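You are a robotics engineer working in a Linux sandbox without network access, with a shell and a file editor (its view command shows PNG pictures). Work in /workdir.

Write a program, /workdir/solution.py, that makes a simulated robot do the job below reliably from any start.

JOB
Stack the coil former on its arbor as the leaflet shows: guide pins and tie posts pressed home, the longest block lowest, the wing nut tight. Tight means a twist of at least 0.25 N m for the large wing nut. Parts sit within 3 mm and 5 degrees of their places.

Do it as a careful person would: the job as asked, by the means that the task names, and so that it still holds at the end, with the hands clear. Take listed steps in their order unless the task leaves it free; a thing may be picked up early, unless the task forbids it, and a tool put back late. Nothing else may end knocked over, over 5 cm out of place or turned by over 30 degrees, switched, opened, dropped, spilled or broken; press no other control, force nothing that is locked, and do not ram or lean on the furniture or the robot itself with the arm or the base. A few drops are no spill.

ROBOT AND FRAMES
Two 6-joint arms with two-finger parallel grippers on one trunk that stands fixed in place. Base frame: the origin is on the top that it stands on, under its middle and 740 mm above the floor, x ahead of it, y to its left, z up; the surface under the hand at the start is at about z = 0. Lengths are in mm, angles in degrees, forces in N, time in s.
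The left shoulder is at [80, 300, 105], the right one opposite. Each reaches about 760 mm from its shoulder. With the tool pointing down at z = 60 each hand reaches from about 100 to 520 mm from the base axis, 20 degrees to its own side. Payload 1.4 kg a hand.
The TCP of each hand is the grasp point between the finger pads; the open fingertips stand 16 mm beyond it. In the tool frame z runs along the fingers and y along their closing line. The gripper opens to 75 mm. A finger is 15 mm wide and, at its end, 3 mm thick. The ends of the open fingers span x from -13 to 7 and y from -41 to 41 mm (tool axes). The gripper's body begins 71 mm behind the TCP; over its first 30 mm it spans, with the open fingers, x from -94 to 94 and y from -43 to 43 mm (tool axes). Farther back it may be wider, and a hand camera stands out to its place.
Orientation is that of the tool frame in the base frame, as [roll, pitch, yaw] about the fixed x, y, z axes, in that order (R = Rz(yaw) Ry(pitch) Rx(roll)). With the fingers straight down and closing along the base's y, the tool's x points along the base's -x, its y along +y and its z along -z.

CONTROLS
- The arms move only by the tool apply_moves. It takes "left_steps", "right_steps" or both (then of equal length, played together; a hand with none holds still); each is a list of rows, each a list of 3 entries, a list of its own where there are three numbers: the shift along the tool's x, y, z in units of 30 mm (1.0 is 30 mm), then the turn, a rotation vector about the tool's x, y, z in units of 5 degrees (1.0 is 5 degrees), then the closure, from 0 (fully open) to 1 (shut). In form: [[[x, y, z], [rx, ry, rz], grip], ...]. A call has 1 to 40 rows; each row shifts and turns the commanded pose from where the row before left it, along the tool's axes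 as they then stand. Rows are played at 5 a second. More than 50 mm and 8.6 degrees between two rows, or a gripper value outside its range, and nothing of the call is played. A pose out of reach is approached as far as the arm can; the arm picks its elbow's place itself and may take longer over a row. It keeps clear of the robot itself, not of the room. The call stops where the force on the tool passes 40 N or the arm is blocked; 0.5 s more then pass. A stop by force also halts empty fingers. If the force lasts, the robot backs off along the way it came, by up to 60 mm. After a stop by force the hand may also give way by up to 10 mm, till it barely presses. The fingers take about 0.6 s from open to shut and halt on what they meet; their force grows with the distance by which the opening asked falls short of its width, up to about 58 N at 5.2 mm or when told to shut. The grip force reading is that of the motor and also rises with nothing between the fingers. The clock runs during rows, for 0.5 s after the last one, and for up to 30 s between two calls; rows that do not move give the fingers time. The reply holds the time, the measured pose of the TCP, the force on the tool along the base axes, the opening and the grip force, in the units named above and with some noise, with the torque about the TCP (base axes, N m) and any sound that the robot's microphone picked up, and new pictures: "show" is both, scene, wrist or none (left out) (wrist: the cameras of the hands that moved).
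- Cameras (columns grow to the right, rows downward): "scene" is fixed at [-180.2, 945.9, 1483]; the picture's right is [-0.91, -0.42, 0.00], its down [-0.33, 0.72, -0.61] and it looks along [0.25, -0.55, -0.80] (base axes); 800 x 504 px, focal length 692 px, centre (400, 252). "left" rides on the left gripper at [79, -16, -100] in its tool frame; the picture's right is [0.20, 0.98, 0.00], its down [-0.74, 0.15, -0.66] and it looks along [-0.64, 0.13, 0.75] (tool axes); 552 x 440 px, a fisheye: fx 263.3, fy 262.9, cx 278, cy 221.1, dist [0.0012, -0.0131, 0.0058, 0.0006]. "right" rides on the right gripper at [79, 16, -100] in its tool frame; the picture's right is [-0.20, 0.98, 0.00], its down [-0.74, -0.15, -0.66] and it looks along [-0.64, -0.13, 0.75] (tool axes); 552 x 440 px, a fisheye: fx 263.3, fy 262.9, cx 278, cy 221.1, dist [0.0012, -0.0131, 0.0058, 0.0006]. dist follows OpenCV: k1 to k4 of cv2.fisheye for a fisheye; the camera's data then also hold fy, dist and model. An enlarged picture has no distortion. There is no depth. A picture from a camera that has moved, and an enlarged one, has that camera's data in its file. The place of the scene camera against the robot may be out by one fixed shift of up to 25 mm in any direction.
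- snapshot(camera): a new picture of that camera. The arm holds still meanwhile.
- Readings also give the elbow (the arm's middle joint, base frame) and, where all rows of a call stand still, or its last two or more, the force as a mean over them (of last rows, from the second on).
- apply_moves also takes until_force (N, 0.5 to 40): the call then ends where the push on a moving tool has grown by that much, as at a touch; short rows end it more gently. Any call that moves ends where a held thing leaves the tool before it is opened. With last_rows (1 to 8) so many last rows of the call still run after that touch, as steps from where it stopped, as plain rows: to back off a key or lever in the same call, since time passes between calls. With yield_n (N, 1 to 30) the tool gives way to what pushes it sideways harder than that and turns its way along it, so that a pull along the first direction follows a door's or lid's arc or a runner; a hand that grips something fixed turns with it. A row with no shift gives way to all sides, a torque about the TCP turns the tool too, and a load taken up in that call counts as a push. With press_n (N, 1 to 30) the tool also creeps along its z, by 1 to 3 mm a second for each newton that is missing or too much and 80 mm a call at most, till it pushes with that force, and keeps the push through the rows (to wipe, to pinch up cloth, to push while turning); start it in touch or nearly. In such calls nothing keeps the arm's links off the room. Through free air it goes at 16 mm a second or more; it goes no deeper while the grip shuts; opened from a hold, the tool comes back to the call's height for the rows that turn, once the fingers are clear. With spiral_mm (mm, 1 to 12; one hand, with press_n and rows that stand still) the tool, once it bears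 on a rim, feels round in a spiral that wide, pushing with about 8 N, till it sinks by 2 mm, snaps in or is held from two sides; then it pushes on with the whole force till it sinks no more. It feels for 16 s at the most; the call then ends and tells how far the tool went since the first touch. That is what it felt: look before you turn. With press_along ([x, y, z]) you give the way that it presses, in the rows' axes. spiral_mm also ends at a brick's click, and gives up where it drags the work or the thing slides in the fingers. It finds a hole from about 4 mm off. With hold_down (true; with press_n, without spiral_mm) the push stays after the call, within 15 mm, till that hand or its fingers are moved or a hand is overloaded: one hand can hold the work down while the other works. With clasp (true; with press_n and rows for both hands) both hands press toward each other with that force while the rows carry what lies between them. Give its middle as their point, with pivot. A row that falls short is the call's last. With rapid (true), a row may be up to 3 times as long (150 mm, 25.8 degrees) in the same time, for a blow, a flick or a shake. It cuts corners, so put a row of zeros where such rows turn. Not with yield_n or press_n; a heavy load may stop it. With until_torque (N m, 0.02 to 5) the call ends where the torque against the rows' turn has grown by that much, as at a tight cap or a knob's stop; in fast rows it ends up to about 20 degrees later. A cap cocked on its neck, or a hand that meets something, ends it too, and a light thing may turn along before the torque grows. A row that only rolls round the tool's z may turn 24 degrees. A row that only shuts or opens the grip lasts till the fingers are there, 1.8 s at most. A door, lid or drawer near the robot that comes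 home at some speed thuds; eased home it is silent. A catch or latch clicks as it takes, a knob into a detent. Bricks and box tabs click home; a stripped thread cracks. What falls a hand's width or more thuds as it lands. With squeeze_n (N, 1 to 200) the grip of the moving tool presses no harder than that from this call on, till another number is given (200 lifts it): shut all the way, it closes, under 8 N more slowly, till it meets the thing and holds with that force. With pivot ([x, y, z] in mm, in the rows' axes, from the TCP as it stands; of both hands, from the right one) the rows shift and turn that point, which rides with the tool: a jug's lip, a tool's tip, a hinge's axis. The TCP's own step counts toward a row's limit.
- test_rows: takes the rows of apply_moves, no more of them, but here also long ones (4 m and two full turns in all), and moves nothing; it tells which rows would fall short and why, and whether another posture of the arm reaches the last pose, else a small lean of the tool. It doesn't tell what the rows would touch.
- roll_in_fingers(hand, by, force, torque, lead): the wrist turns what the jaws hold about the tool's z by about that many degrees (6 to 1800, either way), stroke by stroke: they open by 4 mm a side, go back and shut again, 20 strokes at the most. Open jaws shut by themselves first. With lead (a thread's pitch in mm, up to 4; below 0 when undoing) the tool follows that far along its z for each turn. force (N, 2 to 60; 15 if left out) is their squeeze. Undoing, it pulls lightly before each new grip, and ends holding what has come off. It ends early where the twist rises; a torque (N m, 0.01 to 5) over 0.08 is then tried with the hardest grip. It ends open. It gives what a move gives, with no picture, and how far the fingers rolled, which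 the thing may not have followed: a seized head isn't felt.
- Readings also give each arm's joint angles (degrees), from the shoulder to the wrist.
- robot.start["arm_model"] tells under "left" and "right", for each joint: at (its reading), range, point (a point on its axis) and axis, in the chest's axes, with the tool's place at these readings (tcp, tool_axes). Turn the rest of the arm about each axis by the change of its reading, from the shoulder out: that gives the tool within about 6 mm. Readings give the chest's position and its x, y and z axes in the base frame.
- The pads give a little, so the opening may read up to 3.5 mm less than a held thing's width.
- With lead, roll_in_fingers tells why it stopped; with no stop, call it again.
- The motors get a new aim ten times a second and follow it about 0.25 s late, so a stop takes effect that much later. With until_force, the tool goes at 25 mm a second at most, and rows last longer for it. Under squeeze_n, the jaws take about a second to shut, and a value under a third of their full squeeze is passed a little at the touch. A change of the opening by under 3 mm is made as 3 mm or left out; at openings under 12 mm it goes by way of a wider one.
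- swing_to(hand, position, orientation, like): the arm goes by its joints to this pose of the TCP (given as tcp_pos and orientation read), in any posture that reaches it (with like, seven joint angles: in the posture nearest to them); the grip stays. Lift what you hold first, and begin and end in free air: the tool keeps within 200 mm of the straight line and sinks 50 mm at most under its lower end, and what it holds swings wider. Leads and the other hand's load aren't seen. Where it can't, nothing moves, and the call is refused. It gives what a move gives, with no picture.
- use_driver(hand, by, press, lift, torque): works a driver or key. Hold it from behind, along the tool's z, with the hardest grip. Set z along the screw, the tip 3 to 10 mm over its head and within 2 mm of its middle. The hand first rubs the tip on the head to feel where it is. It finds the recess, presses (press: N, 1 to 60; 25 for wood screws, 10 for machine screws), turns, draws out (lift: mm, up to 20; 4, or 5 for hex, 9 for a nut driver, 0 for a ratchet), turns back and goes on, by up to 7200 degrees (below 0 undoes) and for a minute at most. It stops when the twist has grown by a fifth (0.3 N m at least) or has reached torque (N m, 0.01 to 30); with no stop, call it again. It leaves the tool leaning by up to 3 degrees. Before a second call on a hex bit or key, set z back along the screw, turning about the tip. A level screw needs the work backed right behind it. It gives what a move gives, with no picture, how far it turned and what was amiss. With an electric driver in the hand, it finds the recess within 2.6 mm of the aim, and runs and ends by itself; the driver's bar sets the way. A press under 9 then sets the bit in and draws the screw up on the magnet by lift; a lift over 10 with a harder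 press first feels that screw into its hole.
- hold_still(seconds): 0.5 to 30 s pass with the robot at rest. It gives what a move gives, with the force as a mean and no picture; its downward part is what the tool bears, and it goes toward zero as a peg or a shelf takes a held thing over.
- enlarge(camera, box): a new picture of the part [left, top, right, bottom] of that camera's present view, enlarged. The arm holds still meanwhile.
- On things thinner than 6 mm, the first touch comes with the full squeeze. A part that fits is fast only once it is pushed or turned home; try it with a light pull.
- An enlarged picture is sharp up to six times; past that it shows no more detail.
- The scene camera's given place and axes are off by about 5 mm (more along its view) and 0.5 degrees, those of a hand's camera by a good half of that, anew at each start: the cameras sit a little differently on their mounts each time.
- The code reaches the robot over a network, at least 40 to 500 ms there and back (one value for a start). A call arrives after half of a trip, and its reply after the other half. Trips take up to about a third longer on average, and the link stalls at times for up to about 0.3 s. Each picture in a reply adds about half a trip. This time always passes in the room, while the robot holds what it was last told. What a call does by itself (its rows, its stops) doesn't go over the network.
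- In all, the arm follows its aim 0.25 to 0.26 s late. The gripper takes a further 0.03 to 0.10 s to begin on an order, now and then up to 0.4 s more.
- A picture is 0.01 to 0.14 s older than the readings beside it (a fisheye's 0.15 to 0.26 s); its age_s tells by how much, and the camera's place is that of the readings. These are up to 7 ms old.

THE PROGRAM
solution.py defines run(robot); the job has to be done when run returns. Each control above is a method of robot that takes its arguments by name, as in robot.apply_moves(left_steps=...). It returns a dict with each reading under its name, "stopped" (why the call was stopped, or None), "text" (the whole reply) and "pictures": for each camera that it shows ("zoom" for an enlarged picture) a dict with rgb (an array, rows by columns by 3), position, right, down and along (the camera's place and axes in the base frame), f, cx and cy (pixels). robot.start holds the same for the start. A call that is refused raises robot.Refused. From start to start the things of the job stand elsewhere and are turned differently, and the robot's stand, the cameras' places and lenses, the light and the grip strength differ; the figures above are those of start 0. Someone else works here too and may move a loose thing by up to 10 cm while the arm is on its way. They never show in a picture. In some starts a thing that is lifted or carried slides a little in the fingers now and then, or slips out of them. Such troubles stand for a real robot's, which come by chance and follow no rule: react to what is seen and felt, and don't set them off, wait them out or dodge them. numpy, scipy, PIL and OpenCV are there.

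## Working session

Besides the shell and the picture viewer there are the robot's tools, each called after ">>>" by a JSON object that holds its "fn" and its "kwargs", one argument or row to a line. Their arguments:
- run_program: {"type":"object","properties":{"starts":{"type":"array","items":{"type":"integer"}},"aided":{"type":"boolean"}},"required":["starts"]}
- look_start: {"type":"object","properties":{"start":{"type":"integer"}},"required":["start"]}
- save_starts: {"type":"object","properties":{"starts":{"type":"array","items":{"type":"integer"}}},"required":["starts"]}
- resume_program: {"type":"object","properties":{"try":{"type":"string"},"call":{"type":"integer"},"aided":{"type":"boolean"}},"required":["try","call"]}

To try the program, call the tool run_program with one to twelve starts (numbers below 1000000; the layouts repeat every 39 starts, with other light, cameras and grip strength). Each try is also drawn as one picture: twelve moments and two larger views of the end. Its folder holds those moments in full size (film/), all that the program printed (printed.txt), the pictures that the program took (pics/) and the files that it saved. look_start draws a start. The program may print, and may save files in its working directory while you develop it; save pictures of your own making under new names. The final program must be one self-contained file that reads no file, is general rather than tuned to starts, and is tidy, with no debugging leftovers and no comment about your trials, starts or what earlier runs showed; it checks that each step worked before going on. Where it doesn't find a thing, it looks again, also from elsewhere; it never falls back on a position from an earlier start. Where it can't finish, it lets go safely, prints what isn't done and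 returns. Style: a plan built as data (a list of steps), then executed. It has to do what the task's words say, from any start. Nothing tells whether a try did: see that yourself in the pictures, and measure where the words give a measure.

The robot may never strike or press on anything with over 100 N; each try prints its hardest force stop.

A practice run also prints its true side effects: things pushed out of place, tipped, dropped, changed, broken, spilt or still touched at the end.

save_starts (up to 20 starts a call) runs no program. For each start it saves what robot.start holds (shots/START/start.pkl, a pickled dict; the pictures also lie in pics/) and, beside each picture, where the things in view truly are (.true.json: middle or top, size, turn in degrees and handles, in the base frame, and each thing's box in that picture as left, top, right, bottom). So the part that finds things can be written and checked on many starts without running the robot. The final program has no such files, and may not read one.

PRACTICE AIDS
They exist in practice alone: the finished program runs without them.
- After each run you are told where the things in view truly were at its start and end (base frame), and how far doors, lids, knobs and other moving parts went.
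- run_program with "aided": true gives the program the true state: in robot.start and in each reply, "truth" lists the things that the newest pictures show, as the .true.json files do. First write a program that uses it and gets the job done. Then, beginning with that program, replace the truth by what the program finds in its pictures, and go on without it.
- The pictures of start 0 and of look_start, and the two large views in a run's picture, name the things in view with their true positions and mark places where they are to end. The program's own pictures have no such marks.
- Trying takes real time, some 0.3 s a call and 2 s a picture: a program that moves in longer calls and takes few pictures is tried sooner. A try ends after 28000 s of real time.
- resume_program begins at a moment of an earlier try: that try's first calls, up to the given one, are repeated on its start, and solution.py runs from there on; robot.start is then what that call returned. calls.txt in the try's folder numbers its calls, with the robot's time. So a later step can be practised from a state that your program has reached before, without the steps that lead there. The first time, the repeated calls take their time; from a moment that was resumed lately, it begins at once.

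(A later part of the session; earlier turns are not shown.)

```bash
cd /workdir && cat src/85_steps.py src/90_plan.py
```

```text
# -------------------------------------------------------------------------------------------- seating the parts

HOLE_DEPTH = 10.0
PIN_TOPS = 108 - HOLE_DEPTH
THREAD = 99.0                           # the height at which the thread takes the nut
TIGHT = 0.55                            # N m: well over what is asked, as the arm's friction is in the reading
STALL = 0.3
STROKE = 97.0                           # as far as a hand can swing round the nut
PITCH = 1.5
ROUND_WINGS = 66.0                      # the opening with which the fingers pass round the nut


def height(hand, seat):
    """How far the hand's load is above its seat."""
    return (inverse(seat) @ hand.load)[Z, 3]


def off_centre(hand, seat):
    return norm(where(inverse(seat) @ hand.load)[:2])


def holding_at(hand, seat, heights):
    """The tool's poses that have the load so far above its seat."""
    return shift(z=heights) @ seat @ inverse(hand.hold)


def dip(hand, seat, rim, depth, sway):
    """Lift the load clear of a rim and lower it so far past it.  The wrist sways first, which frees sticking joints."""
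    tools = holding_at(hand, seat, rim + np.array([10, 3, -depth]))
    axis = joint_axes(links(hand.joints, hand.side), hand.side)[4] @ tools[0, :3, :3]
    hand.line(tools[0] @ twist([0, 0, 0, *sway * axis]), *tools[1:], pace=GENTLE, free=False, rest=1)


def rub(hand, seat, radius):
    """Slide the load round in a narrowing spiral under a light push, so that it drops past what it has caught on."""
    share, level = np.linspace(0, 1, 57), height(hand, seat)
    reach, angle = radius * np.minimum(7 * share, 1.1 * (1 - share)), 7 * math.pi * share
    tools = shift(reach * np.cos(angle), reach * np.sin(angle)) @ holding_at(hand, seat, level - 1)
    strain = deflection(hand.joints, hand.side, (0, 0, -3), carry(seat, (0, 0, level)))
    hand.follow(hand.model.joints(tools), radius / 2.5, free=False, strain=strain, rest=0)
    hand.push(holding_at(hand, seat, height(hand, seat)), (0, 0, 0), where(seat))


def swing(hand, axis, tool, angles, pace, **options):
    """Take the hand round an axis from one angle to another, which count from this pose of the tool."""
    hand.follow(hand.model.joints(about(axis, np.linspace(*angles, 10)[1:]) @ tool), pace, free=False, rest=0, **options)


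def stroke(hand, axis, tool, start, briskly, enough):
    """Grip the nut at the start angle and turn it toward zero; where it stalls, go on bit by bit up to enough torque.

    Returns the angle reached.
    """
    if start < STROKE - 8:
        swing(hand, axis, tool, (STROKE, start), TRAVEL)
    hand.prepare_grip(0)
    try:
        swing(hand, axis, tool, (start, 0), 90 if briskly else 14, rapid=briskly, until_torque=STALL)
        end, trials = 0, 0
    except Setback:
        end, trials = yaw_of(hand.pose @ inverse(tool)), 3
    while end > -17 and abs(hand.torque[Z]) < enough and (trials > 0 or abs(hand.torque[Z]) > 0.6 * STALL):
        end, trials = end - 3, trials - 1
        hand.follow([hand.model.joints(about(axis, end) @ tool)], free=False, rest=0)
    return end


class Builder(Handler):
    """Seats the parts on the arbor."""

    def present(self, step):
        """Fetch the step's part and hold it over its seat, in sight of both cameras."""
        hand, placing = self.fetch(step)
        seat = placing.seat
        above = hand.model.joints(holding_at(hand, seat, step.rim + np.array([25, 18, 10])))
        self.go(hand.partner, REST)
        self.go(hand, above[np.argmax(np.minimum(leeway(above), 3))])
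        self.check_grip(hand)
        way_down = hand.model.joints(holding_at(hand, seat, np.linspace(step.rim, placing.low, 4)))
        self.watch(hand, carry(seat, (0, 0, step.rim + 5)), way_down)
        self.sight_load(hand, watched=True)
        return hand, placing

    def enter_hole(self, hand, seat):
        """Lower a pin or a post into the mouth of its hole; where it catches, rub it in, or lift it and aim anew."""
        def is_seen_inside():
            self.sight_load(hand, watched=True)
            return height(hand, seat) < -1.5 and off_centre(hand, seat) < 1.3

        for attempt in range(6):
            dip(hand, seat, 0, 5, 3 * (-1) ** attempt)
            if hand.snapped or is_seen_inside():
                return
            level = height(hand, seat)
            if off_centre(hand, seat) < 2 or attempt % 2:
                rub(hand, seat, 3)
                if hand.snapped or height(hand, seat) < level - 4.5 or is_seen_inside():
                    return
        raise Setback(f"the {hand.held.kind.name} does not go into its hole")

    def pass_rim(self, hand, seat, rim):
        """Lower the load over the end of the shaft, or of the pins, which may lean; where it catches, aim anew."""
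        whim = np.random.default_rng(self.setbacks)
        for attempt in range(10):
            if rim == SHAFT:
                dip(hand, seat @ shift(*whim.normal(0, 0.1 * attempt, 2)), rim, 11, 3 * (-1) ** attempt)
            else:
                dip(hand, seat @ turn(Z, attempt // 2 * 2.2 * (-1) ** attempt), rim, 11, 0)
            self.check_grip(hand)
            if height(hand, seat) > rim - 6 and attempt % 4 == 3:
                rub(hand, seat, 3)
            if height(hand, seat) < rim - 6:
                return
            if attempt % 2 == 0:
                dip(hand, seat, rim, -2.5, 0)
                self.sight_load(hand, watched=True)
        raise Setback(f"the {hand.held.kind.name} does not go on")

    def sight_seated(self, thing, seat, heights, hands, enough=0.4):
        """See how high, and how far turned, a part sits on the arbor; returns the height."""
        kind, shape = thing.kind, thing.kind.shape
        target = carry(seat, shape.middle + (0, 0, np.mean(heights)))
        views = [self.true_view(hand, target, 130 + np.ptp(heights), shift(*target)) for hand in hands]
        guesses = []
        for level in heights:
            turns_freely = kind is NUT or abs(level - PIN_TOPS) < 2
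            guesses += [shift(z=level) @ seat @ turn(Z, by)
                        for by in (np.arange(-90, 90, 250 / shape.radius) if turns_freely else (0,))]
        found = join(shape, shift(z=np.mean(heights)) @ seat, shift(*target), (0.7, 0.7, 5 + np.ptp(heights), 2, 2, 200),
                     views, guesses, 2, self.blockers(thing))
        if found.support < enough:
            raise Setback(f"the {kind.name} does not show on the arbor")
        thing.pose = found.pose
        return (inverse(seat) @ found.pose)[Z, 3]

    def is_home(self, thing, seat, step, start, enough=0.4):
        """Whether a part that was let go at the height start now sits where it should."""
        heights = np.arange(step.home - 2, max(start, step.home) + 3, 2.5)
        thing.placed = self.sight_seated(thing, seat, heights, self.hands, enough) < step.home + step.slack
        if thing.placed and thing.kind is not NUT:
            thing.pose = shift(z=step.home) @ seat
        return thing.placed

    def leave(self, hand, step, seat):
        """Let the load go; unless it has snapped home, see that it has sunk to its place."""
        thing, start = hand.held, height(hand, seat)
        self.let_go(hand).pose = shift(z=step.home) @ seat
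        thing.placed = hand.snapped
        self.withdraw(hand)
        if not thing.placed and not self.is_home(thing, seat, step, start):
            raise Setback(f"the {step.kind.name} sits too high")

    def press_in(self, step):
        """Set a pin or a post in its hole, and press harder and harder till it is heard to snap home."""
        hand = self.holder()
        if not hand and any(self.depth(step, thing.pose) > 1 for thing in self.spare(step.kind)):
            hand = self.seize(self.choose(step))
        elif not (hand and hand.snapped):
            hand, placing = self.present(step)
            self.enter_hole(hand, placing.seat)
        seat = shift(*carry(self.arbor.pose, (step.x, 0, 0))) @ turn(Z, yaw_of(hand.load))
        pressed = holding_at(hand, seat, step.home)
        for force in (9, 18, 26, 34):
            if not hand.snapped:
                hand.push(pressed, (0, 0, -force), where(seat))
        hand.push(pressed, (0, 0, 0), where(seat))
        if not hand.snapped:
            raise Setback(f"the {step.kind.name} does not snap in")
        self.leave(hand, step, seat)

    def stack(self, step):
        """Thread a part over the shaft, and over the guide pins if it goes so low, and lower it to its place."""
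        hand, placing = self.present(step)
        for rim in (SHAFT, PIN_TOPS):
            if rim > step.home:
                self.pass_rim(hand, placing.seat, rim)
        level = height(hand, placing.seat)
        if level > placing.low + 3:
            self.slide(hand, shift(z=level) @ placing.seat, placing.low + 1 - level)
        self.leave(hand, step, placing.seat)

    def inspect_seat(self, thing, step):
        """Look from two sides whether a part is on the step's seat; it is lost if it doesn't show there."""
        seat = self.arbor.pose @ shift(step.x)
        target = carry(seat, (0, 0, step.home + 2 * step.kind.shape.middle[Z] + 2))
        thing.pose, self.last_seen = None, target
        for hand in self.hands:
            self.go(hand, REST)
        for hand in self.hands:
            with contextlib.suppress(Setback):
                self.go(hand, Space(self, hand).vantage(target, (220, 260, 300), lambda joints, sight: (
                    abs(steepness(sight) - 25 - 5 * self.setbacks) + 0.05 * norm(joints - REST)), self.bodies()), OPEN)
        with contextlib.suppress(Setback):
            self.is_home(thing, seat, step, step.rim, enough=0.5)

    def free(self, hand):
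        """Get an empty hand away from whatever it is round or next to."""
        if hand.closure == 1:
            hand.prepare_grip(min(hand.opening + 14, OPEN))
        if Space(self, hand, floor=0).clearance(hand.joints, hand.opening) < 8:
            self.withdraw(hand)

    def recover(self, step):
        """After a setback: ease the arms, get the empty hands clear, and find out where the step's parts are."""
        for hand in self.hands:
            hand.relax()
            if hand.has_dropped:
                self.mislay(self.let_go(hand))
            if not hand.held:
                self.free(hand)
        hand = self.holder()
        if hand:
            if self.setbacks % (6 if step.kind is PIN else 3) == 0 and not self.depth(step, hand.load):
                self.put_down(hand, plan_regrasp(self, hand, step))
            return
        doubtful = [thing for thing in self.spare(step.kind) if self.depth(step, thing.pose)]
        if self.last_seen is not None and norm((self.last_seen - carry(self.arbor.pose, (step.x, 0, 0)))[:2]) < 30:
            doubtful += self.lost(step.kind)
        if doubtful:
            self.inspect_seat(doubtful[0], step)
        if self.lost(step.kind):
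            self.find_lost()

    def plan_turning(self, nut, step):
        """The hand that turns the nut, and its pose at the end of a stroke for a nut at height zero."""
        axis = self.arbor.pose
        headings, leans = grid(np.arange(0, 360, 10), np.arange(10, 56, 5))
        tools = shift(*where(axis)) @ shift(z=20) @ turn(Z, headings) @ [pinch(lean, 5) for lean in leans]
        moves = np.vstack([about(axis, *grid(np.linspace(-20, STROKE + 3, 4), (step.home, THREAD + 2))),
                           about(axis, [STROKE / 2], THREAD + 25)])
        bonus = np.random.default_rng(self.setbacks).uniform(0, 3 * self.setbacks, len(leans)) - abs(leans - 20) / 2
        ways = {hand: Space(self, hand, [nut], REST, 0).best_way(tools, moves, ROUND_WINGS, bonus) for hand in self.hands}
        hand = max(ways, key=lambda hand: ways[hand][0])
        if ways[hand][1] is None:
            raise Setback("no hand has room to turn the nut")
        return hand, tools[ways[hand][1]]

    def screw_down(self, step):
        """Turn the nut tight in strokes of about a quarter turn, gripping its neck and its wings' tips by turns."""
        nut, axis = self.all(NUT)[0], self.arbor.pose
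        hand, tool = self.plan_turning(nut, step)
        level, stalls, unseen = min((inverse(axis) @ nut.pose)[Z, 3], THREAD), 0, math.inf
        self.go(hand.partner, REST)
        self.go(hand, hand.model.joints(about(axis, STROKE / 2, level + 25) @ tool), ROUND_WINGS)
        self.true_view(hand, nut.middle, 150, nut.pose)
        hand.line(about(axis, STROKE / 2, level) @ tool)
        end = STROKE / 2
        for _ in range(40):
            swing(hand, axis, shift(z=level) @ tool, (end, STROKE), 115, rapid=True)
            start, briskly = STROKE, level > step.home + 0.9 and not stalls
            if unseen >= 3 or not briskly:
                level += 0.3 * np.clip(self.sight_seated(nut, axis, level + np.array([-2, 0, 2]), [hand]) - level, -3, 3)
                start, unseen = min((yaw_of(nut.pose) - yaw_of(tool, Y) - 25) % 90 + 25, STROKE), 0
            enough = TIGHT - 0.05 * stalls
            end = stroke(hand, axis, shift(z=level) @ tool, start, briskly, enough)
            level -= PITCH * (start - end) / 360
            unseen += 1 if end == 0 and hand.opening > 15 else math.inf
            torque = abs(hand.torque[Z])
            hand.prepare_grip(ROUND_WINGS)
            if torque >= enough and level < step.home + step.slack:
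                return self.withdraw(hand)
            stalls += torque > STALL
            if stalls > 3:
                break
        raise Setback("the nut does not get tight on the stack")

    def retire(self, step):
        """Lay down whatever is still held for this step, and take both hands clear."""
        with contextlib.suppress(Setback):
            if self.holder() and not self.depth(step, self.holder().load):
                self.put_down(self.holder(), plan_regrasp(self, self.holder(), step))
        for hand in self.hands:
            with contextlib.suppress(Setback):
                if hand.held:
                    self.let_go(hand)
                self.free(hand)
                self.go(hand, REST)
# -------------------------------------------------------------------------------------------------------- plan

ATTEMPTS = 12                           # at one step


def pressed(kind, x):
    return Step(Builder.press_in, kind, x, rim=0, free=-HOLE_DEPTH, home=-HOLE_DEPTH, slack=-math.inf)


def stacked(kind, home):
    return Step(Builder.stack, kind, 0, rim=SHAFT, free=max(home, 70), home=home, slack=2.5)


ASSEMBLY = [
    pressed(PIN, -20), pressed(PIN, 20),
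    stacked(PLATE, 0), stacked(RED, 5),
    stacked(PLATE, 17), stacked(YELLOW, 22),
    stacked(PLATE, 34), stacked(GREEN, 39),
    stacked(PLATE, 51), stacked(BLUE, 56),
    stacked(PLATE, 68), stacked(WHITE, 73),
    stacked(PLATE, 85),
    pressed(POST, -70), pressed(POST, 70),
    Step(Builder.stack, NUT, 0, rim=SHAFT, free=109, home=THREAD, slack=8),
    Step(Builder.screw_down, NUT, 0, rim=THREAD, free=90, home=90, slack=2.5),
]
CLEARING = [replace(step, action=functools.partial(Builder.move_in_time, earlier=ASSEMBLY[2:n]))
            for n, step in enumerate(ASSEMBLY[:-1]) if step.kind not in (PIN, PLATE)]
PLAN = ASSEMBLY[:2] + CLEARING + ASSEMBLY[2:]


def carry_out(builder, step):
    """Do one step, trying again in other ways after a setback."""
    placed = lambda: sum(thing.placed for thing in builder.things)
    before = placed()
    for builder.setbacks in range(ATTEMPTS):
        try:
            if builder.setbacks:
                builder.recover(step)
            if placed() == before:
                step.action(builder, step)
            return
        except (Setback, ValueError, cv2.error) as setback:
            print(f"Setback: {setback}.")
    raise Setback(f"the {step.kind.name} was given up")


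def run(robot):
    builder, todo = Builder(robot), list(PLAN)
    try:
        builder.get_ready()
        while todo:
            carry_out(builder, todo[0])
            todo.pop(0)
        print("The coil former is stacked and its nut is tight.")
    except Setback as setback:
        left = [f"{step.action.__name__} {step.kind.name}" for step in ASSEMBLY if any(step is each for each in todo)]
        print(f"Stopped: {setback}. Not done: {', '.join(left)}.")
    builder.retire((todo or PLAN)[0])
```

```bash
cd /workdir && cat src/40_hand.py src/30_kinematics.py
```

```text
# ------------------------------------------------------------------------------------------------------- hands

TRAVEL, CARRY, SLOW, GENTLE = 36.0, 26.0, 10.0, 6.5     # mm a row
WEIGHT = 0.6                                            # of a part, roughly


def camera_pose(picture):
    pose = shift(*picture["position"])
    axes = np.column_stack([picture["right"], picture["down"], picture["along"]])
    pose[:3, :3] = Rotation.from_matrix(axes).as_matrix()
    return pose


def strides(poses):
    """The size of each step between poses, in mm; a degree counts as five."""
    steps = untwist(inverse(poses[:-1]) @ poses[1:])
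    return np.maximum(norm(steps[:, :3]), 5 * norm(steps[:, 3:]))


class Hand:
    """One arm, steered joint by joint so that friction and softness can be allowed for."""

    def __init__(self, robot, name):
        self.robot, self.name, self.side = robot, name, 1 if name == "left" else -1
        self.partner = None
        self.aim = None
        self.anchored = False                           # whether the aim is known to be the robot's commanded pose
        self.barred = []                                # postures on the way to which the arm was stopped
        self.snapped = False                            # whether its load has been heard to snap home
        self.take(robot.start)
        self.first_picture = robot.start["pictures"][name]
        self.model = ArmModel(self.side, inverse(self.reading) @ camera_pose(self.first_picture))
        self.extra_trail = np.zeros((2, 6))             # what this arm has been seen to trail by beyond the rule
        self.closure = 0.0
        self.grip_is_due = False                        # whether the closure has yet to be sent
        grey = self.first_picture["rgb"][350:430, 210:310].mean((0, 1))                 # the gripper's own body
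        self.balance = np.float32(grey.mean() / grey)
        self.held = None                                # the thing in the fingers
        self.hold = None                                # its pose in the tool frame

    def take(self, reply):
        self.reading = shift(*reply[self.name + "_tcp_pos"])
        self.reading[:3, :3] = Rotation.from_euler("xyz", reply[self.name + "_orientation"], degrees=True).as_matrix()
        self.opening = reply[self.name + "_grip_width"]
        self.force = np.array(reply.get(self.name + "_mean force", reply[self.name + "_ft_force"]))
        self.torque = np.array(reply[self.name + "_torque"])
        for sound in re.findall("snap|pop", reply.get("heard") or ""):
            self.snapped = sound == "snap"
        joints = backward(self.reading, self.side)
        if np.isnan(joints).any():
            joints = np.delete(reply[self.name + "_joint angles"], 2)
        if self.aim is None:
            self.aim = joints
        self.joints = joints - BACKLASH * np.clip((self.aim - joints) / (0.5 * FRICTION), -1, 1)

    @property
    def pose(self):
        return self.model.tool(self.joints)

    @property
    def load(self):
        """The pose of the thing in the fingers."""
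        return self.pose @ self.hold

    @property
    def has_dropped(self):
        return self.held is not None and self.opening < self.held.kind.width - 4.5

    @property
    def shape(self):
        return gripper(round(self.opening), self.side)

    def anchor(self):
        """Tell the arm to stay where it is; rows count from the commanded pose, and after this that is known."""
        pose = self.reading
        self.aim = backward(pose, self.side)
        angles = Rotation.from_matrix(pose[:3, :3]).as_euler("xyz", degrees=True)
        self.anchored = False
        with contextlib.suppress(self.robot.Refused):
            self.take(self.robot.swing_to(hand=self.name, position=where(pose).tolist(), orientation=angles.tolist()))
            self.anchored = True

    def call(self, control, **arguments):
        try:
            return getattr(self.robot, control)(**arguments)
        except self.robot.Refused as refusal:
            raise Setback(f"{control} was refused: {refusal}") from refusal

    def play(self, aims, rest=2, **options):
        """Send these joint aims as rows, after the grip if that is due, and then some rows of rest."""
        aims = np.vstack([self.aim, *aims])
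        parts = np.ceil(strides(forward(aims, self.side)) / (123 if options.get("rapid") else 41)).clip(1).astype(int)
        aims = [a + (b - a) * (n + 1) / count for a, b, count in zip(aims, aims[1:], parts) for n in range(count)]
        aims = [self.aim] * self.grip_is_due + aims + aims[-1:] * rest
        for first in range(0, len(aims), 40):
            poses = forward([self.aim] + aims[first:first + 40], self.side)
            steps = untwist(inverse(poses[:-1]) @ poses[1:])
            rows = [[(step[:3] / 30).tolist(), (step[3:] / 5).tolist(), self.closure] for step in steps]
            reply = self.call("apply_moves", **{self.name + "_steps": rows}, show="none", **options)
            self.aim, self.grip_is_due = aims[first + len(rows) - 1], False
            self.take(reply)
            if "out of reach" in reply["text"]:
                self.barred.append(aims[-1])
            if reply["stopped"] or "out of reach" in reply["text"]:
                self.anchor()
                self.partner.anchor()                   # a stop resets the commanded pose of both arms
                raise Setback(f"the {self.name} arm was stopped: {reply['stopped'] or 'out of reach'}")

    def follow(self, path, pace=TRAVEL, free=True, strain=0.0, **options):
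        """Go through these joint angles, easing in and out.

        Each joint is aimed past its place by what it trails, and by the strain where the tool is to push meanwhile.
        """
        path = np.vstack([self.joints, *path])
        path = np.vstack([np.linspace(a, b, 6)[:-1] for a, b in zip(path, path[1:])] + [path[-1]])
        length = np.concatenate([[0], np.cumsum(strides(forward(path, self.side)))]) + 1e-6 * np.arange(len(path))
        count = math.ceil(length[-1] / pace) + 2
        speed = np.minimum(np.minimum(np.arange(count) + 1, count - np.arange(count)), 3)
        marks = np.cumsum(speed) / speed.sum() * length[-1]
        places = np.column_stack([np.interp(marks, length, column) for column in path.T])
        aims, aim, reached, way = [], self.aim, self.joints, np.zeros(6)
        for place in places:
            moves = abs(place - reached) > np.where(way * (place - reached) > 0, 0, 0.1)
            way = np.where(moves, np.sign(place - reached), way)
            aim = np.where(moves, place + np.where(way > 0, *self.trail(place)), aim)
            reached = np.where(moves, place, reached)
            aims.append(aim + strain)
        self.play(aims, **options)
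        if free:
            self.learn_trail(way * (abs(places[-1] - places[max(-4, -count)]) > 0.5))

    def trail(self, joints):
        lift = (0, 0, WEIGHT if self.held else 0)
        return (trailing(joints, self.side) + self.extra_trail
                + deflection(joints, self.side, lift, where(forward(joints, self.side))))

    def learn_trail(self, way):
        misses = self.aim - self.joints - self.trail(self.joints)
        if abs(misses).min(0).max() > 3:
            self.barred.append(self.aim)
            self.anchor()
            raise Setback(f"the {self.name} arm did not get where it was sent")
        self.extra_trail += 0.15 * (way == [[1], [-1]]) * misses.clip(-0.4, 0.4)

    def relax(self):
        """Take the aims back toward the joints, till the arm would not spring anywhere if it came free."""
        for _ in range(4):
            upper, lower = self.trail(self.joints)
            strain = self.aim - self.joints
            if np.maximum(strain - upper, lower - strain).max() < 0.7:
                return
            self.ease_to(self.joints + strain.clip(0.6 * lower, 0.6 * upper))

    def ease_to(self, aim):
        self.play(np.linspace(self.aim, aim, 2 + int(abs(aim - self.aim).max() / 2.5))[1:], rest=1)

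    def line(self, *poses, pace=SLOW, **options):
        """Go straight from one pose of the tool to the next."""
        poses = np.array([self.pose, *poses])
        path = self.model.joints(np.vstack([between(a, b, np.linspace(0, 1, 2 + int(length / 15))[1:])
                                            for a, b, length in zip(poses, poses[1:], strides(poses))]))
        if leeway(path).min() < -3:
            raise Setback(f"the {self.name} arm cannot reach so far")
        self.follow(path.clip(LOWEST, HIGHEST), pace, **options)

    def push(self, pose, force, point):
        """Aim at a pose of the tool, and so far past it that it pushes there with this force at a point."""
        if strides(np.array([self.pose, pose]))[0] > 50:
            raise Setback(f"the {self.name} hand is not where it should push")
        aim = self.model.joints(pose) + deflection(self.joints, self.side, force, point)
        self.ease_to(aim.clip(LOWEST + 1, HIGHEST - 1))

    def prepare_grip(self, opening):
        """Have the fingers go to this opening as the next move begins."""
        closure = float(np.clip(1 - opening / OPEN, 0, 1))
        if closure != self.closure:
            if opening:
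                self.relax()
            self.closure, self.opening, self.grip_is_due = closure, max(self.opening, opening), True

    def grip(self, opening):
        self.prepare_grip(opening)
        self.play([self.aim], rest=1)

    def picture(self, zoom=None):
        if zoom is None:
            return self.call("snapshot", camera=self.name)["pictures"][self.name]
        return self.call("enlarge", camera=self.name, box=zoom)["pictures"]["zoom"]


# -------------------------------------------------------------------------------------------------- kinematics

SHOULDER, UPPER_ARM, FOREARM, ELBOW_STEP, WRIST, HAND, TCP_STEP = 20.0, 264.0, 245.0, 60.0, 74.0, 165.7, 44.0
LOWEST = np.array([-148, -88, 22, -88, 12, -118.0])
HIGHEST = np.array([173, 118, 170, 88, 168, 118.0])
STIFFNESS = np.array([80, 80, 80, 10, 10, 10.0])                # N m per radian
FRICTION = np.array([0.5, 0.31, 0.83, 0.79, 0.8, 0.65])         # by so much a moving joint trails its aim
BACKLASH = np.array([0.17, 0.04, 0.03, 0.04, 0.10, 0.07])       # by so much more than its reading tells


def arm_base(side):
    return np.array([60.0, 300.0 * side, 105.0])


def links(joints, side):
    """The frames after each of the six joints, and the tool's."""
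    q = np.moveaxis(np.asarray(joints, float), -1, 0)
    steps = [shift(*arm_base(side)) @ turn(Z, -side * q[0]),
             shift(SHOULDER) @ turn(Y, q[1]),
             shift(z=UPPER_ARM) @ turn(Y, q[2]),
             shift(-ELBOW_STEP, 0, FOREARM) @ turn(Y, q[3]),
             shift(z=WRIST) @ turn(X, side * (90 - q[4])),
             shift(z=HAND) @ turn(Z, -side * q[5]),
             shift(TCP_STEP)]
    return np.stack(list(itertools.accumulate(steps, np.matmul)), -3)


def forward(joints, side):
    return links(joints, side)[..., -1, :, :]


def joint_axes(frames, side):
    axes = [(Z, -side), (Y, 1), (Y, 1), (Y, 1), (X, -side), (Z, -side)]
    return np.stack([sign * frames[..., n, :3, axis] for n, (axis, sign) in enumerate(axes)], -2)


def trailing(joints, side):
    """How far each aim lies past its joint after a move up, and after a move down; the shoulder's load adds to it."""
    shoulder, elbow, wrist = where(links(joints, side)[[1, 2, 4]])
    reach = norm((elbow + wrist - 2 * shoulder)[:2]) / 1000
    return np.outer([1, -1], FRICTION + [0, 2 * reach, 0, 0, 0, 0]) + [0, 0.04 - 0.6 * reach, -0.12, 0, 0, 0]


def deflection(joints, side, force, point):
    """How far the aims must lie past the joints for this force at a point."""
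    frames = links(joints, side)
    moments = np.cross(point - where(frames[:6]), force) / 1000
    return (moments * joint_axes(frames, side)).sum(1) / STIFFNESS / RAD


def backward(pose, side):
    """The joint angles for tool poses; not a number where they lie too far."""
    along = pose[..., :3, Z]
    x, y, z = np.moveaxis(where(pose) - HAND * along - TCP_STEP * pose[..., :3, X] - arm_base(side), -1, 0)
    swing = np.arctan2(y, x)
    ahead = along[..., X] * np.cos(swing) + along[..., Y] * np.sin(swing)
    aside = np.arcsin(np.clip(along[..., Y] * np.cos(swing) - along[..., X] * np.sin(swing), -1, 1))
    pitch = np.arctan2(ahead, along[..., Z]) % (2 * math.pi)
    out, up = np.hypot(x, y) - SHOULDER - WRIST * np.sin(pitch), z - WRIST * np.cos(pitch)
    lower = math.hypot(FOREARM, ELBOW_STEP)
    cosine = (out ** 2 + up ** 2 - UPPER_ARM ** 2 - lower ** 2) / (2 * UPPER_ARM * lower)
    bend = np.arccos(np.where(abs(cosine) <= 1, cosine, np.nan))
    shoulder = np.arctan2(out, up) - np.arctan2(lower * np.sin(bend), UPPER_ARM + lower * cosine)
    elbow = bend + math.atan2(ELBOW_STEP, FOREARM)
    wrist = (pitch - shoulder - elbow + math.pi) % (2 * math.pi) - math.pi
    rest = inverse(turn(Z, swing / RAD) @ turn(Y, pitch / RAD) @ turn(X, -aside / RAD)) @ pose
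    return np.stack([-side * swing, shoulder, elbow, wrist, math.pi / 2 + side * aside,
                     -side * yaw_of(rest) * RAD], -1) / RAD


def leeway(joints):
    """How many degrees the joint that is nearest to its limit has left."""
    return np.nan_to_num(np.minimum(joints - LOWEST, HIGHEST - joints).min(-1), nan=-99)


def arm_balls(joints, side):
    """Centres of balls of ARM_RADIUS that cover the arm from the shoulder to the wrist; eight for the upper arm."""
    frames = links(joints, side)
    shoulder, elbow, wrist, hand = (where(frames[..., n, :, :]) for n in (1, 2, 3, 4))
    bones = [shoulder, shoulder, elbow, where(frames[..., 2, :, :] @ shift(-ELBOW_STEP, 0, 50)), wrist, hand]
    return np.stack([a + (b - a) * (n + 1) / count for a, b, count in zip(bones, bones[1:], (1, 7, 2, 5, 2))
                     for n in range(count)], -2)


ARM_RADIUS = 48.0


class ArmModel:
    """Where the tool and its camera truly are at given readings.

    The errors are the joints' zero points, the shift of the arm's base, the camera's place on its mount and the
    joints' sag under the hand's weight.
    """

    SPREAD = np.array([2.5] * 6 + [9.0] * 3 + [2.0, 2.0, 3.5] + [0.3] * 3 + [0.12] * 4)

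    def __init__(self, side, mount):
        self.side, self.mount = side, mount
        self.errors = np.zeros(len(self.SPREAD))
        self.offset = np.zeros(3)                       # a shift that they don't explain, seen in the present posture

    def true_joints(self, joints, errors):
        frames = links(joints, self.side)
        levers = where(frames[..., 5:6, :, :] @ shift(z=-100)) - where(frames[..., :6, :, :])
        loads = (np.cross(levers, [0, 0, -0.01]) * joint_axes(frames, self.side)).sum(-1)
        sag = np.insert(errors[..., 15:] * [0.3, 0.3, 2, 2], [0, 4], 0, axis=-1)
        return joints + errors[..., :6] + sag * loads

    def tool(self, joints, errors=None):
        errors = self.errors if errors is None else errors
        pose = forward(self.true_joints(joints, errors), self.side)
        pose[..., :3, 3] += errors[..., 6:9] + self.offset
        return pose

    def lens(self, errors=None):
        """The camera in the tool frame."""
        return self.mount @ twist((self.errors if errors is None else errors)[..., 9:15])

    def camera(self, joints, errors=None):
        return self.tool(joints, errors) @ self.lens(errors)

    def joints(self, pose):
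        wanted = backward(shift(*-self.errors[6:9] - self.offset) @ pose, self.side)
        guess = wanted - self.errors[:6]
        return guess + wanted - self.true_joints(guess, self.errors)
```

```bash
cd /workdir && cat src/75_grasps.py src/80_handling.py
```

```text
# ----------------------------------------------------------------------------------------------- choosing grips

ABOVE = 40.0                            # a hand looks at a thing from so far above its grip
DRAG = 45.0                             # a thing that cannot be gripped where it lies is drawn away by so much


@dataclass
class Step:
    """One part and its seat.  Heights are those of the part's foot above the arbor's base."""
    action: object
    kind: Kind
    x: float                            # along the base
    rim: float                          # where it first meets the arbor
    free: float                         # at or below which it may be let go
    home: float                         # where it ends
    slack: float                        # how much higher it may be seen and still count as there


@dataclass
class Grasp:
    rating: float
    hand: Hand = None
    thing: Thing = None
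    grip: np.ndarray = None             # the tool in the thing's frame
    width: float = None                 # between the pads
    opening: float = None               # on the way there


@dataclass
class Placing:
    rating: float
    seat: np.ndarray = None             # the thing's pose at height zero
    low: float = None                   # how far down the hand can take it


def spins(kind):
    return turn(Z, np.arange(0, 360, kind.spin))


def most_upright(tools):
    """Which of these tool poses points down most, with the fingers most level."""
    return np.argmin(tools[:, Z, Z] + 2 * abs(tools[:, Z, Y]))


def ajar(kind, by):
    return min(kind.width + by, OPEN)


def picking_space(world, hand, thing, without=()):
    """The room for taking a thing up; what it lies on counts as the floor."""
    level = bottom(thing.kind, thing.pose)
    stands = thing.kind.long_axis == Z and thing.pose[Z, Z] > 0.9 or level > 25
    return Space(world, hand, without, REST, 0 if stands else min(level, 0.85 * level))


def plan_placing(space, arbor, step, grip):
    """How a hand with this grip best puts the part on the arbor."""
    seats = arbor @ shift(step.x) @ spins(step.kind)
    opening = ajar(step.kind, 8)
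    crosswise = -4 * abs((seats @ grip)[:, :3, Y] @ arbor[:3, Y]) * (step.kind is PIN)
    rating, n = space.best_way(seats @ grip, shift(z=np.linspace(step.free, step.rim + 10, 4)), opening, crosswise)
    if n is None:
        return Placing(rating)
    low = step.free
    for height in np.arange(step.home, step.free, 3)[::-1]:
        joints = space.hand.model.joints(shift(z=height) @ seats[n] @ grip)
        if leeway(joints) < 3 or space.clearance(joints, opening) < 4:
            break
        low = height
    return Placing(rating - 0.3 * (low - step.home), seats[n], low)


def plan_picking(space, thing, grip, rise):
    """How a hand best takes this grip on a thing that is then to rise by so much."""
    kind = thing.kind
    grips = spins(kind) @ grip
    tools = thing.pose @ grips
    fingers_open = gripper(round(ajar(kind, 14)))
    fits = np.array([fingers_open.distance(carry(inverse(each), kind.shape.cloud)).min() > 1.5 for each in grips])
    level = np.where(fits & (abs(tools[:, Z, Y]) < 0.3), -30 * abs(tools[:, Z, Y]), -np.inf)
    rating, n = space.best_way(tools, shift(z=np.linspace(0, rise, 4)), ajar(kind, 20), level)
    return Grasp(rating) if n is None else Grasp(rating, space.hand, thing, grips[n], kind.width, ajar(kind, 18))


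def plan_moving(world, thing):
    """How a lying thing is best lifted just to be moved; for that the fingers may be askew, or come in at a slant."""
    half, skew, roll, lean = grid((0, 180), range(-30, 31, 15), range(-20, 21, 10), range(-45, 61, 15))
    whim = np.random.default_rng(world.setbacks).uniform(0, 3 * world.setbacks, len(half))
    bonus = whim - (abs(skew) + abs(roll)) / 2 - abs(lean) / 10
    best = Grasp(-np.inf)
    for hand in world.hands:
        space = picking_space(world, hand, thing)
        for point, quarter, width in thing.kind.chords:
            centre = carry(thing.pose, point)
            pinches = {each: (pinch(each, min(4, centre[Z] - space.floor + 0.5)), pinch(each, 2.5)) for each in set(lean)}
            tools = (shift(*centre) @ turn(Z, yaw_of(thing.pose, thing.kind.long_axis) + quarter + half + skew)
                     @ turn(X, roll) @ [pinches[each][int(rolled != 0)] for each, rolled in zip(lean, roll)])
            for opening in np.minimum(width + np.array([18, 26, 10]), OPEN):
                rating, n = space.best_way(tools, shift(z=np.linspace(0, ABOVE, 4)), opening, bonus, best.rating)
                if n is not None:
                    best = Grasp(rating, hand, thing, inverse(thing.pose) @ tools[n], width, opening)
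    return best


def plan_dragging(world, thing):
    """How shut fingertips best press on a lying thing, and the motion that draws it into the open."""
    others = np.vstack([surface(world.bodies([thing])), FEET, MAST])
    corners = carry(thing.pose, thing.kind.shape.corners)
    move = max(shift(*DRAG * turn(Z, np.arange(0, 360, 20))[:, :2, X].T), key=lambda move: (
        cdist(carry(move, corners), others).min() - 0.3 * norm(carry(move, thing.middle) - where(world.arbor.pose))))
    heading, lean, roll = grid(np.arange(0, 360, 15), range(-45, 61, 15), (-15, 0, 15))
    tools = (shift(*thing.middle[:2], corners[:, Z].max()) @ turn(Z, heading) @ turn(X, roll)
             @ [pinch(each, 1) for each in lean])
    bonus = np.random.default_rng(world.setbacks).uniform(0, 3 * world.setbacks, len(tools)) - abs(roll) / 3
    best = Grasp(-np.inf)
    for hand in world.hands:
        moves = np.array([np.eye(4), move, shift(z=ABOVE), shift(z=ABOVE) @ move])
        rating, n = picking_space(world, hand, thing, [thing]).best_way(tools, moves, 0, bonus, best.rating)
        if n is not None:
            best = Grasp(rating, hand, thing, inverse(thing.pose) @ tools[n], 0, 20)
    return best, move


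def plan_regrasp(world, hand, step):
    """A free place on the table where this hand can lay its load, so that it can be taken with a better grip."""
    kind = hand.held.kind
    rests = np.vstack([rest @ (turn(Z, (0, 180)) if kind is NUT else spins(kind)) for rest in kind.rests])
    tilt = resting(kind.shape, rests[most_upright(rests @ inverse(hand.hold))])
    corners = hand.shape.corners
    tilt = shift(z=max(0, *(6 * (corners[:, Z] < 0) - carry(tilt @ inverse(hand.hold), corners)[:, Z]))) @ tilt
    x, y, yaw = grid(np.arange(120, 521, 40), np.arange(-480, 481, 40), np.arange(0, 360, 30))
    spots = shift(x, y) @ turn(Z, yaw) @ tilt
    here = Space(world, hand, others=REST, floor=0)
    points = surface(world.bodies())
    gaps = cdist(where(spots[::12])[:, :2], points[points[:, Z] < 60][::3, :2]).min(1).repeat(12) - kind.shape.radius
    spots = spots[(gaps > 15) & (y > world.bench[0, Y] + 120)]
    rises = shift(z=np.linspace(0, ABOVE, 3))
    room = leeway(hand.model.joints(rises[:, None] @ spots @ inverse(hand.hold))).min(0)
    bonus = np.where(room > 5, np.minimum(room, 15) - norm(where(spots) - where(world.arbor.pose)) / 100, -np.inf)
    spaces = {taker: Space(world, taker, others=REST, floor=0) for taker in world.hands}
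    ends = [(plan_placing(spaces[taker], world.arbor.pose, step, grip).rating, taker, grip)
            for taker in world.hands for grip in kind.grips]
    for rating, taker, grip in sorted(ends, key=lambda end: -end[0]):
        grips = spins(kind) @ grip
        grip = grips[most_upright(tilt @ grips)]
        for _ in range(8 if np.isfinite(rating) else 0):
            rating, n = spaces[taker].best_way(spots @ grip, rises, ajar(kind, 20), bonus)
            if n is None:
                break
            if here.best_way(spots[[n]] @ inverse(hand.hold), rises, min(hand.opening + 16, OPEN))[1] is not None:
                return spots[n]
            bonus[n] = -np.inf
    raise Setback(f"there is no place to take the {kind.name} anew")


# ---------------------------------------------------------------------------------------------------- handling

IN_HAND = (2, 0.7, 2, 1, 4, 1)          # how far a held thing may be from where it was, in the tool frame
POOR = -15.0                            # a grip that rates lower is worth a detour


class Handler(World):
    """Takes parts up and brings them to the arbor."""

    def spare(self, kind):
        """The things of this kind that are known and not yet in place."""
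        return [thing for thing in self.all(kind) if thing.pose is not None and not thing.placed]

    def holder(self):
        return next((hand for hand in self.hands if hand.held), None)

    def depth(self, step, pose):
        """How far past the step's rim a part at this pose has gone onto the arbor; zero if it is elsewhere."""
        x, y, z = where(inverse(self.arbor.pose @ shift(step.x)) @ pose)
        return max(step.rim - z, 0.0) if math.hypot(x, y) < 8 and z > step.home - 8 else 0.0

    @contextlib.contextmanager
    def foreseeing(self, steps):
        """Plan as if these steps were done."""
        parts = [Thing(step.kind, self.arbor.pose @ shift(step.x, 0, step.home), True) for step in steps]
        self.things += parts
        try:
            yield
        finally:
            self.things = [thing for thing in self.things if thing not in parts]

    def choose(self, step):
        """The best grip on a part for this step, of those that also suit the arbor."""
        things = [thing for thing in self.spare(step.kind) if self.depth(step, thing.pose)] or self.spare(step.kind)
        whim = np.random.default_rng(self.setbacks)
        options = []
        for hand in self.hands:
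            space = Space(self, hand, things, REST, 0)
            options += [(plan_placing(space, self.arbor.pose, step, grip).rating - norm(where(grip)[:2]) / 3
                         + whim.uniform(0, 3 * self.setbacks), hand, grip) for grip in step.kind.grips]
        spaces = {(hand, thing): picking_space(self, hand, thing, [thing]) for hand in self.hands for thing in things}
        best = Grasp(-np.inf)
        for rating, hand, grip in sorted(options, key=lambda option: -option[0]):
            for thing in things if rating + 15 > best.rating else ():
                grasp = plan_picking(spaces[hand, thing], thing, grip, max(ABOVE, self.depth(step, thing.pose) + 10))
                grasp.rating += rating - norm(thing.middle - arm_base(hand.side)) / 40
                best = max(best, grasp, key=lambda grasp: grasp.rating)
        return best

    def look_again(self, hand, thing):
        """Bring a loose thing's pose up to date from close by; it is lost if it should show and doesn't."""
        view, blockers = self.closeup(hand, thing.middle, 170), self.blockers(thing)
        if thing.kind is PIN and thing.pose[Z, Z] > 0.9:
            found = self.locate_pin(thing.pose, view, blockers, 9)
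        else:
            found = self.locate(thing.kind, thing.pose, view, blockers, 0.48)
        if not found and view.expect(thing.kind.shape, thing.pose, blockers)[3] < 0.6:
            return
        if not found:
            self.mislay(thing)
            raise Setback(f"the {thing.kind.name} is no longer where it was")
        thing.pose = found.pose

    def mislay(self, thing):
        """Forget where a thing is; with a pin that stood in its block, also the block and the other pin."""
        block = self.all(PIN_BLOCK)[0]
        self.last_seen = thing.middle
        if thing.kind is PIN and block.pose is not None and norm(where(thing.pose) - where(block.pose)) < 32:
            for each in (block, *self.spare(PIN)):
                each.pose = None
        thing.pose = None

    def hover(self, grasp):
        """Look at the thing from above its grip; returns the tool's pose for the grip."""
        if grasp.hand is None:
            raise Setback("the part does not lie where it can be gripped")
        hand, thing, kind = grasp.hand, grasp.thing, grasp.thing.kind
        self.go(hand.partner, REST)
        planned = thing.pose @ grasp.grip
        self.go(hand, hand.model.joints(shift(z=ABOVE) @ planned), grasp.opening)
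        self.look_again(hand, thing)
        tools = thing.pose @ spins(kind) @ grasp.grip
        tool = tools[np.argmin(abs(tools - planned)[:, :3, :3].sum((1, 2)))]
        if strides(np.array([planned, tool]))[0] > 40 or norm(where(tool) - where(planned)) > 10:
            raise Setback(f"the {kind.name} lies otherwise than it did")
        return tool

    def drag_out(self, things):
        """Press the shut fingertips on one of these things, none of which can be gripped, and draw it into the open."""
        grasp, move = max((plan_dragging(self, thing) for thing in things), key=lambda way: way[0].rating)
        if grasp.hand is None:
            self.mislay(things[0])
            raise Setback(f"no {things[0].kind.name} lies within reach")
        hand, tool = grasp.hand, self.hover(grasp)
        hand.prepare_grip(0)
        hand.line(shift(z=20) @ tool, tool, pace=GENTLE, free=False)
        push = deflection(hand.joints, hand.side, (0, 0, -5), where(tool))
        hand.line(move @ tool, pace=GENTLE, free=False, strain=push)
        grasp.thing.pose = move @ grasp.thing.pose
        hand.line(shift(z=ABOVE) @ move @ tool, free=False)
        hand.grip(grasp.opening)
        self.look_again(hand, grasp.thing)

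    def seize(self, grasp):
        """Go down to the thing and shut the fingers on it."""
        hand, thing, tool = grasp.hand, grasp.thing, self.hover(grasp)
        hand.line(shift(z=20) @ tool, tool, pace=GENTLE)
        if norm(where(hand.pose) - where(tool)) > 1.8:
            hand.line(tool)
        hand.grip(0)
        if not grasp.width - 4.5 < hand.opening < (grasp.width + grasp.opening) / 2:
            hand.prepare_grip(grasp.opening)
            hand.line(shift(z=ABOVE) @ tool)
            self.mislay(thing)
            raise Setback(f"the fingers did not close well on the {thing.kind.name}")
        hand.held, hand.hold, hand.snapped = thing, inverse(tool) @ thing.pose, False
        return hand

    def slide(self, hand, start, rise):
        """Move the load straight up or down from a pose, in stages so that the arm is not wound up if it catches;
        returns whether it got there."""
        for stage in np.linspace(0, rise, math.ceil(abs(rise) / 22) + 1)[1:]:
            tool = shift(z=stage) @ start @ inverse(hand.hold)
            for _ in range(3):
                hand.line(tool, pace=GENTLE, free=False, rest=0)
                self.check_grip(hand)
                if (tool - hand.pose)[Z, 3] * np.sign(rise) < 7:
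                    break
                hand.relax()
                hand.line(shift(z=-28 * np.sign(rise)) @ tool, pace=GENTLE, free=False, rest=0)
            else:
                return False
        return True

    def lift(self, hand, step):
        """Raise the load off the table, or off the arbor, and see how it sits in the fingers."""
        depth = self.depth(step, hand.load)
        if depth and not self.slide(hand, hand.load, depth + 10):
            self.let_go(hand)
            raise Setback(f"the {step.kind.name} sticks on the arbor")
        if bottom(step.kind, hand.load) < 35:
            hand.line(shift(z=ABOVE) @ hand.pose)
        self.sight_load(hand)

    def check_grip(self, hand):
        if hand.has_dropped:
            raise Setback(f"the {hand.held.kind.name} slipped out of the fingers")

    def true_view(self, hand, point, span, frame):
        """An enlarged view whose pose is corrected by the arbor: first with all that is on it, then by itself."""
        view, arbor = self.closeup(hand, point, span), self.arbor.pose
        placed = [thing for thing in self.things if thing.placed and thing.kind is not NUT]
        slack, depths = 3.5, (0, -9, 9)
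        view.doubt = np.diag(np.repeat((slack, 0.4), 3) ** 2)
        for parts, tilt in ((placed, 0.01), ([], 0.4)):
            shape = assembled(*((part.kind, *where(inverse(arbor) @ part.pose)[::2].round()) for part in parts))
            blockers, spread = self.blockers(self.arbor, *parts), np.repeat((slack, tilt), 3)
            guesses = align(shape, shift(*np.outer(view.pose[:3, Z], depths)) @ arbor, 2.7 * slack, [view], blockers)
            found = best_of(fit(shape, arbor, frame, spread, [view], blockers, guess=guess) for guess in guesses)
            if found.support > 0.4:
                correction, slack, depths = arbor @ inverse(found.pose), 0.8, (0,)
                view.pose = correction @ view.pose
                view.doubt = inverse(found.rows.T @ found.rows + np.diag(1 / spread ** 2)) + 0.3 ** 2 * np.eye(6)
                hand.model.offset = hand.model.offset + where(correction @ frame - frame)
        return view

    def sight_load(self, hand, watched=False):
        """See how the thing sits in the fingers; with the other hand watching, against the arbor."""
        self.check_grip(hand)
        kind = hand.held.kind
        middle = carry(hand.load, kind.shape.middle)
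        views = ([self.true_view(each, middle, 150, hand.pose) for each in self.hands] if watched
                 else [self.closeup(hand, middle, 150)])
        fits = []
        for slack, enough in ((1, 0.6), (3, 0.4)):
            tilts = np.arange(-4 * slack, 4 * slack + 1) * 70 / kind.shape.radius
            rolls = np.arange(1 - slack, slack) * 10 if kind is NUT else (0,)
            depths = (0,) if watched or kind is NUT else np.arange(1 - slack, slack, 2) * 3
            guesses = [shift(*views[0].pose[:3, Z] * depth) @ hand.pose @ turn(Y, tilt) @ hand.hold @ turn(Z, roll)
                       for tilt in tilts[abs(tilts) < 12 * slack] for roll in rolls for depth in depths]
            spread = np.multiply(IN_HAND, [slack, 1, slack, len(rolls), slack, len(rolls)])
            fits.append(join(kind.shape, hand.load, hand.pose, spread, views, guesses, 3 * slack, self.blockers(hand.held)))
            found = best_of(fits)
            if found.support > enough:
                hand.hold = inverse(hand.pose) @ found.pose
                return
        raise Setback(f"the {kind.name} does not show well in the fingers")

    def withdraw(self, hand, distance=55.0):
        """Take the open fingers away from what they are round: upward or backward, whichever has more room."""
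        space, ways = Space(self, hand, floor=0), []
        for share in np.linspace(0, 1, 5):
            way = unit((1 - share) * np.array([0, 0, 1.0]) - share * hand.pose[:3, Z])
            path = hand.model.joints(shift(*np.outer(way, np.linspace(0, distance, 8)[1:])) @ hand.pose)
            path = path[np.minimum.accumulate(leeway(path)) > 1]
            gaps = np.array([space.clearance(joints, hand.opening) for joints in path])
            ways.append((np.where(gaps < 2, 20 * (gaps - 2), 5 + gaps.clip(max=10)).sum(), path))
        hand.follow([hand.joints, *max(ways, key=lambda way: way[0])[1]], SLOW)

    def let_go(self, hand):
        thing = hand.held
        thing.pose, hand.held = hand.load, None
        hand.prepare_grip(min(hand.opening + 14, OPEN))
        return thing

    def put_down(self, hand, pose):
        thing, tool = hand.held, pose @ inverse(hand.hold)
        self.go(hand.partner, REST)
        self.go(hand, hand.model.joints(shift(z=ABOVE) @ tool))
        self.check_grip(hand)
        hand.line(shift(z=-2) @ tool, pace=GENTLE, free=False)
        self.let_go(hand).pose = shift(z=-bottom(thing.kind, pose)) @ pose
        hand.line(shift(z=ABOVE) @ tool)
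        self.look_again(hand, thing)

    def move_out(self, grasp, step, earlier=()):
        """Lay a part where it can be gripped well for its step, also once the earlier steps are done."""
        hand = self.seize(grasp)
        hand.line(shift(z=ABOVE) @ hand.pose)
        self.check_grip(hand)
        with self.foreseeing(earlier):
            pose = plan_regrasp(self, hand, step)
        self.put_down(hand, pose)

    def move_in_time(self, step, earlier):
        """Move the step's parts away from the arbor if the earlier steps would leave little room to grip them."""
        if self.holder():
            self.put_down(self.holder(), plan_regrasp(self, self.holder(), step))
        for thing in self.spare(step.kind):
            if norm(thing.middle - where(self.arbor.pose)) < 220:
                with self.foreseeing(earlier):
                    later = plan_moving(self, thing).rating
                now = plan_moving(self, thing) if later < 3 else Grasp(later)
                if now.rating > later + 2:
                    self.move_out(now, step, earlier)

    def make_room(self, step, grasp):
        """Move a part for this step into the open if that is much easier than this grasp; returns whether it was."""
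        lying = [thing for thing in self.spare(step.kind) if thing.middle[Z] < 40]
        rough = max((plan_moving(self, thing) for thing in lying), key=lambda way: way.rating, default=grasp)
        if rough.rating > grasp.rating + 25:
            self.move_out(rough, step)
        elif grasp.hand is None and lying:
            self.drag_out(lying)
        else:
            return False
        return True

    def fetch(self, step):
        """Get the step's part into a hand that can seat it; returns the hand and how."""
        for _ in range(4):
            hand = self.holder()
            if hand is None:
                grasp = self.choose(step)
                if grasp.rating < POOR and self.make_room(step, grasp):
                    continue
                hand = self.seize(grasp)
            self.lift(hand, step)
            placing = plan_placing(Space(self, hand, (), REST, 0), self.arbor.pose, step, inverse(hand.hold))
            if placing.seat is not None:
                return hand, placing
            self.put_down(hand, plan_regrasp(self, hand, step))
        raise Setback(f"the {step.kind.name} was not got into a good grip")

    def watch(self, hand, target, postures):
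        """Put the other hand's camera where it sees the target from another side than this hand's does.

        This hand is going to take the postures, the first of them while it is watched.
        """
        watcher = hand.partner
        tool = hand.model.tool(postures[0])
        own = unit(target - where(tool @ hand.model.lens()))
        blockers = self.bodies() + [(hand.shape, shift(z=rise) @ tool, 3) for rise in (-3, 15)]
        space = Space(self, watcher, others=[hand.joints, *postures])
        steep = (30, 48, 14)[self.setbacks % 3]
        self.go(watcher, space.vantage(target, (180, 215, 250, 300), lambda joints, sight: (
            abs(steepness(sight) - steep) + 50 * abs(sight @ own) + 0.05 * norm(joints - watcher.joints)), blockers), OPEN)
```

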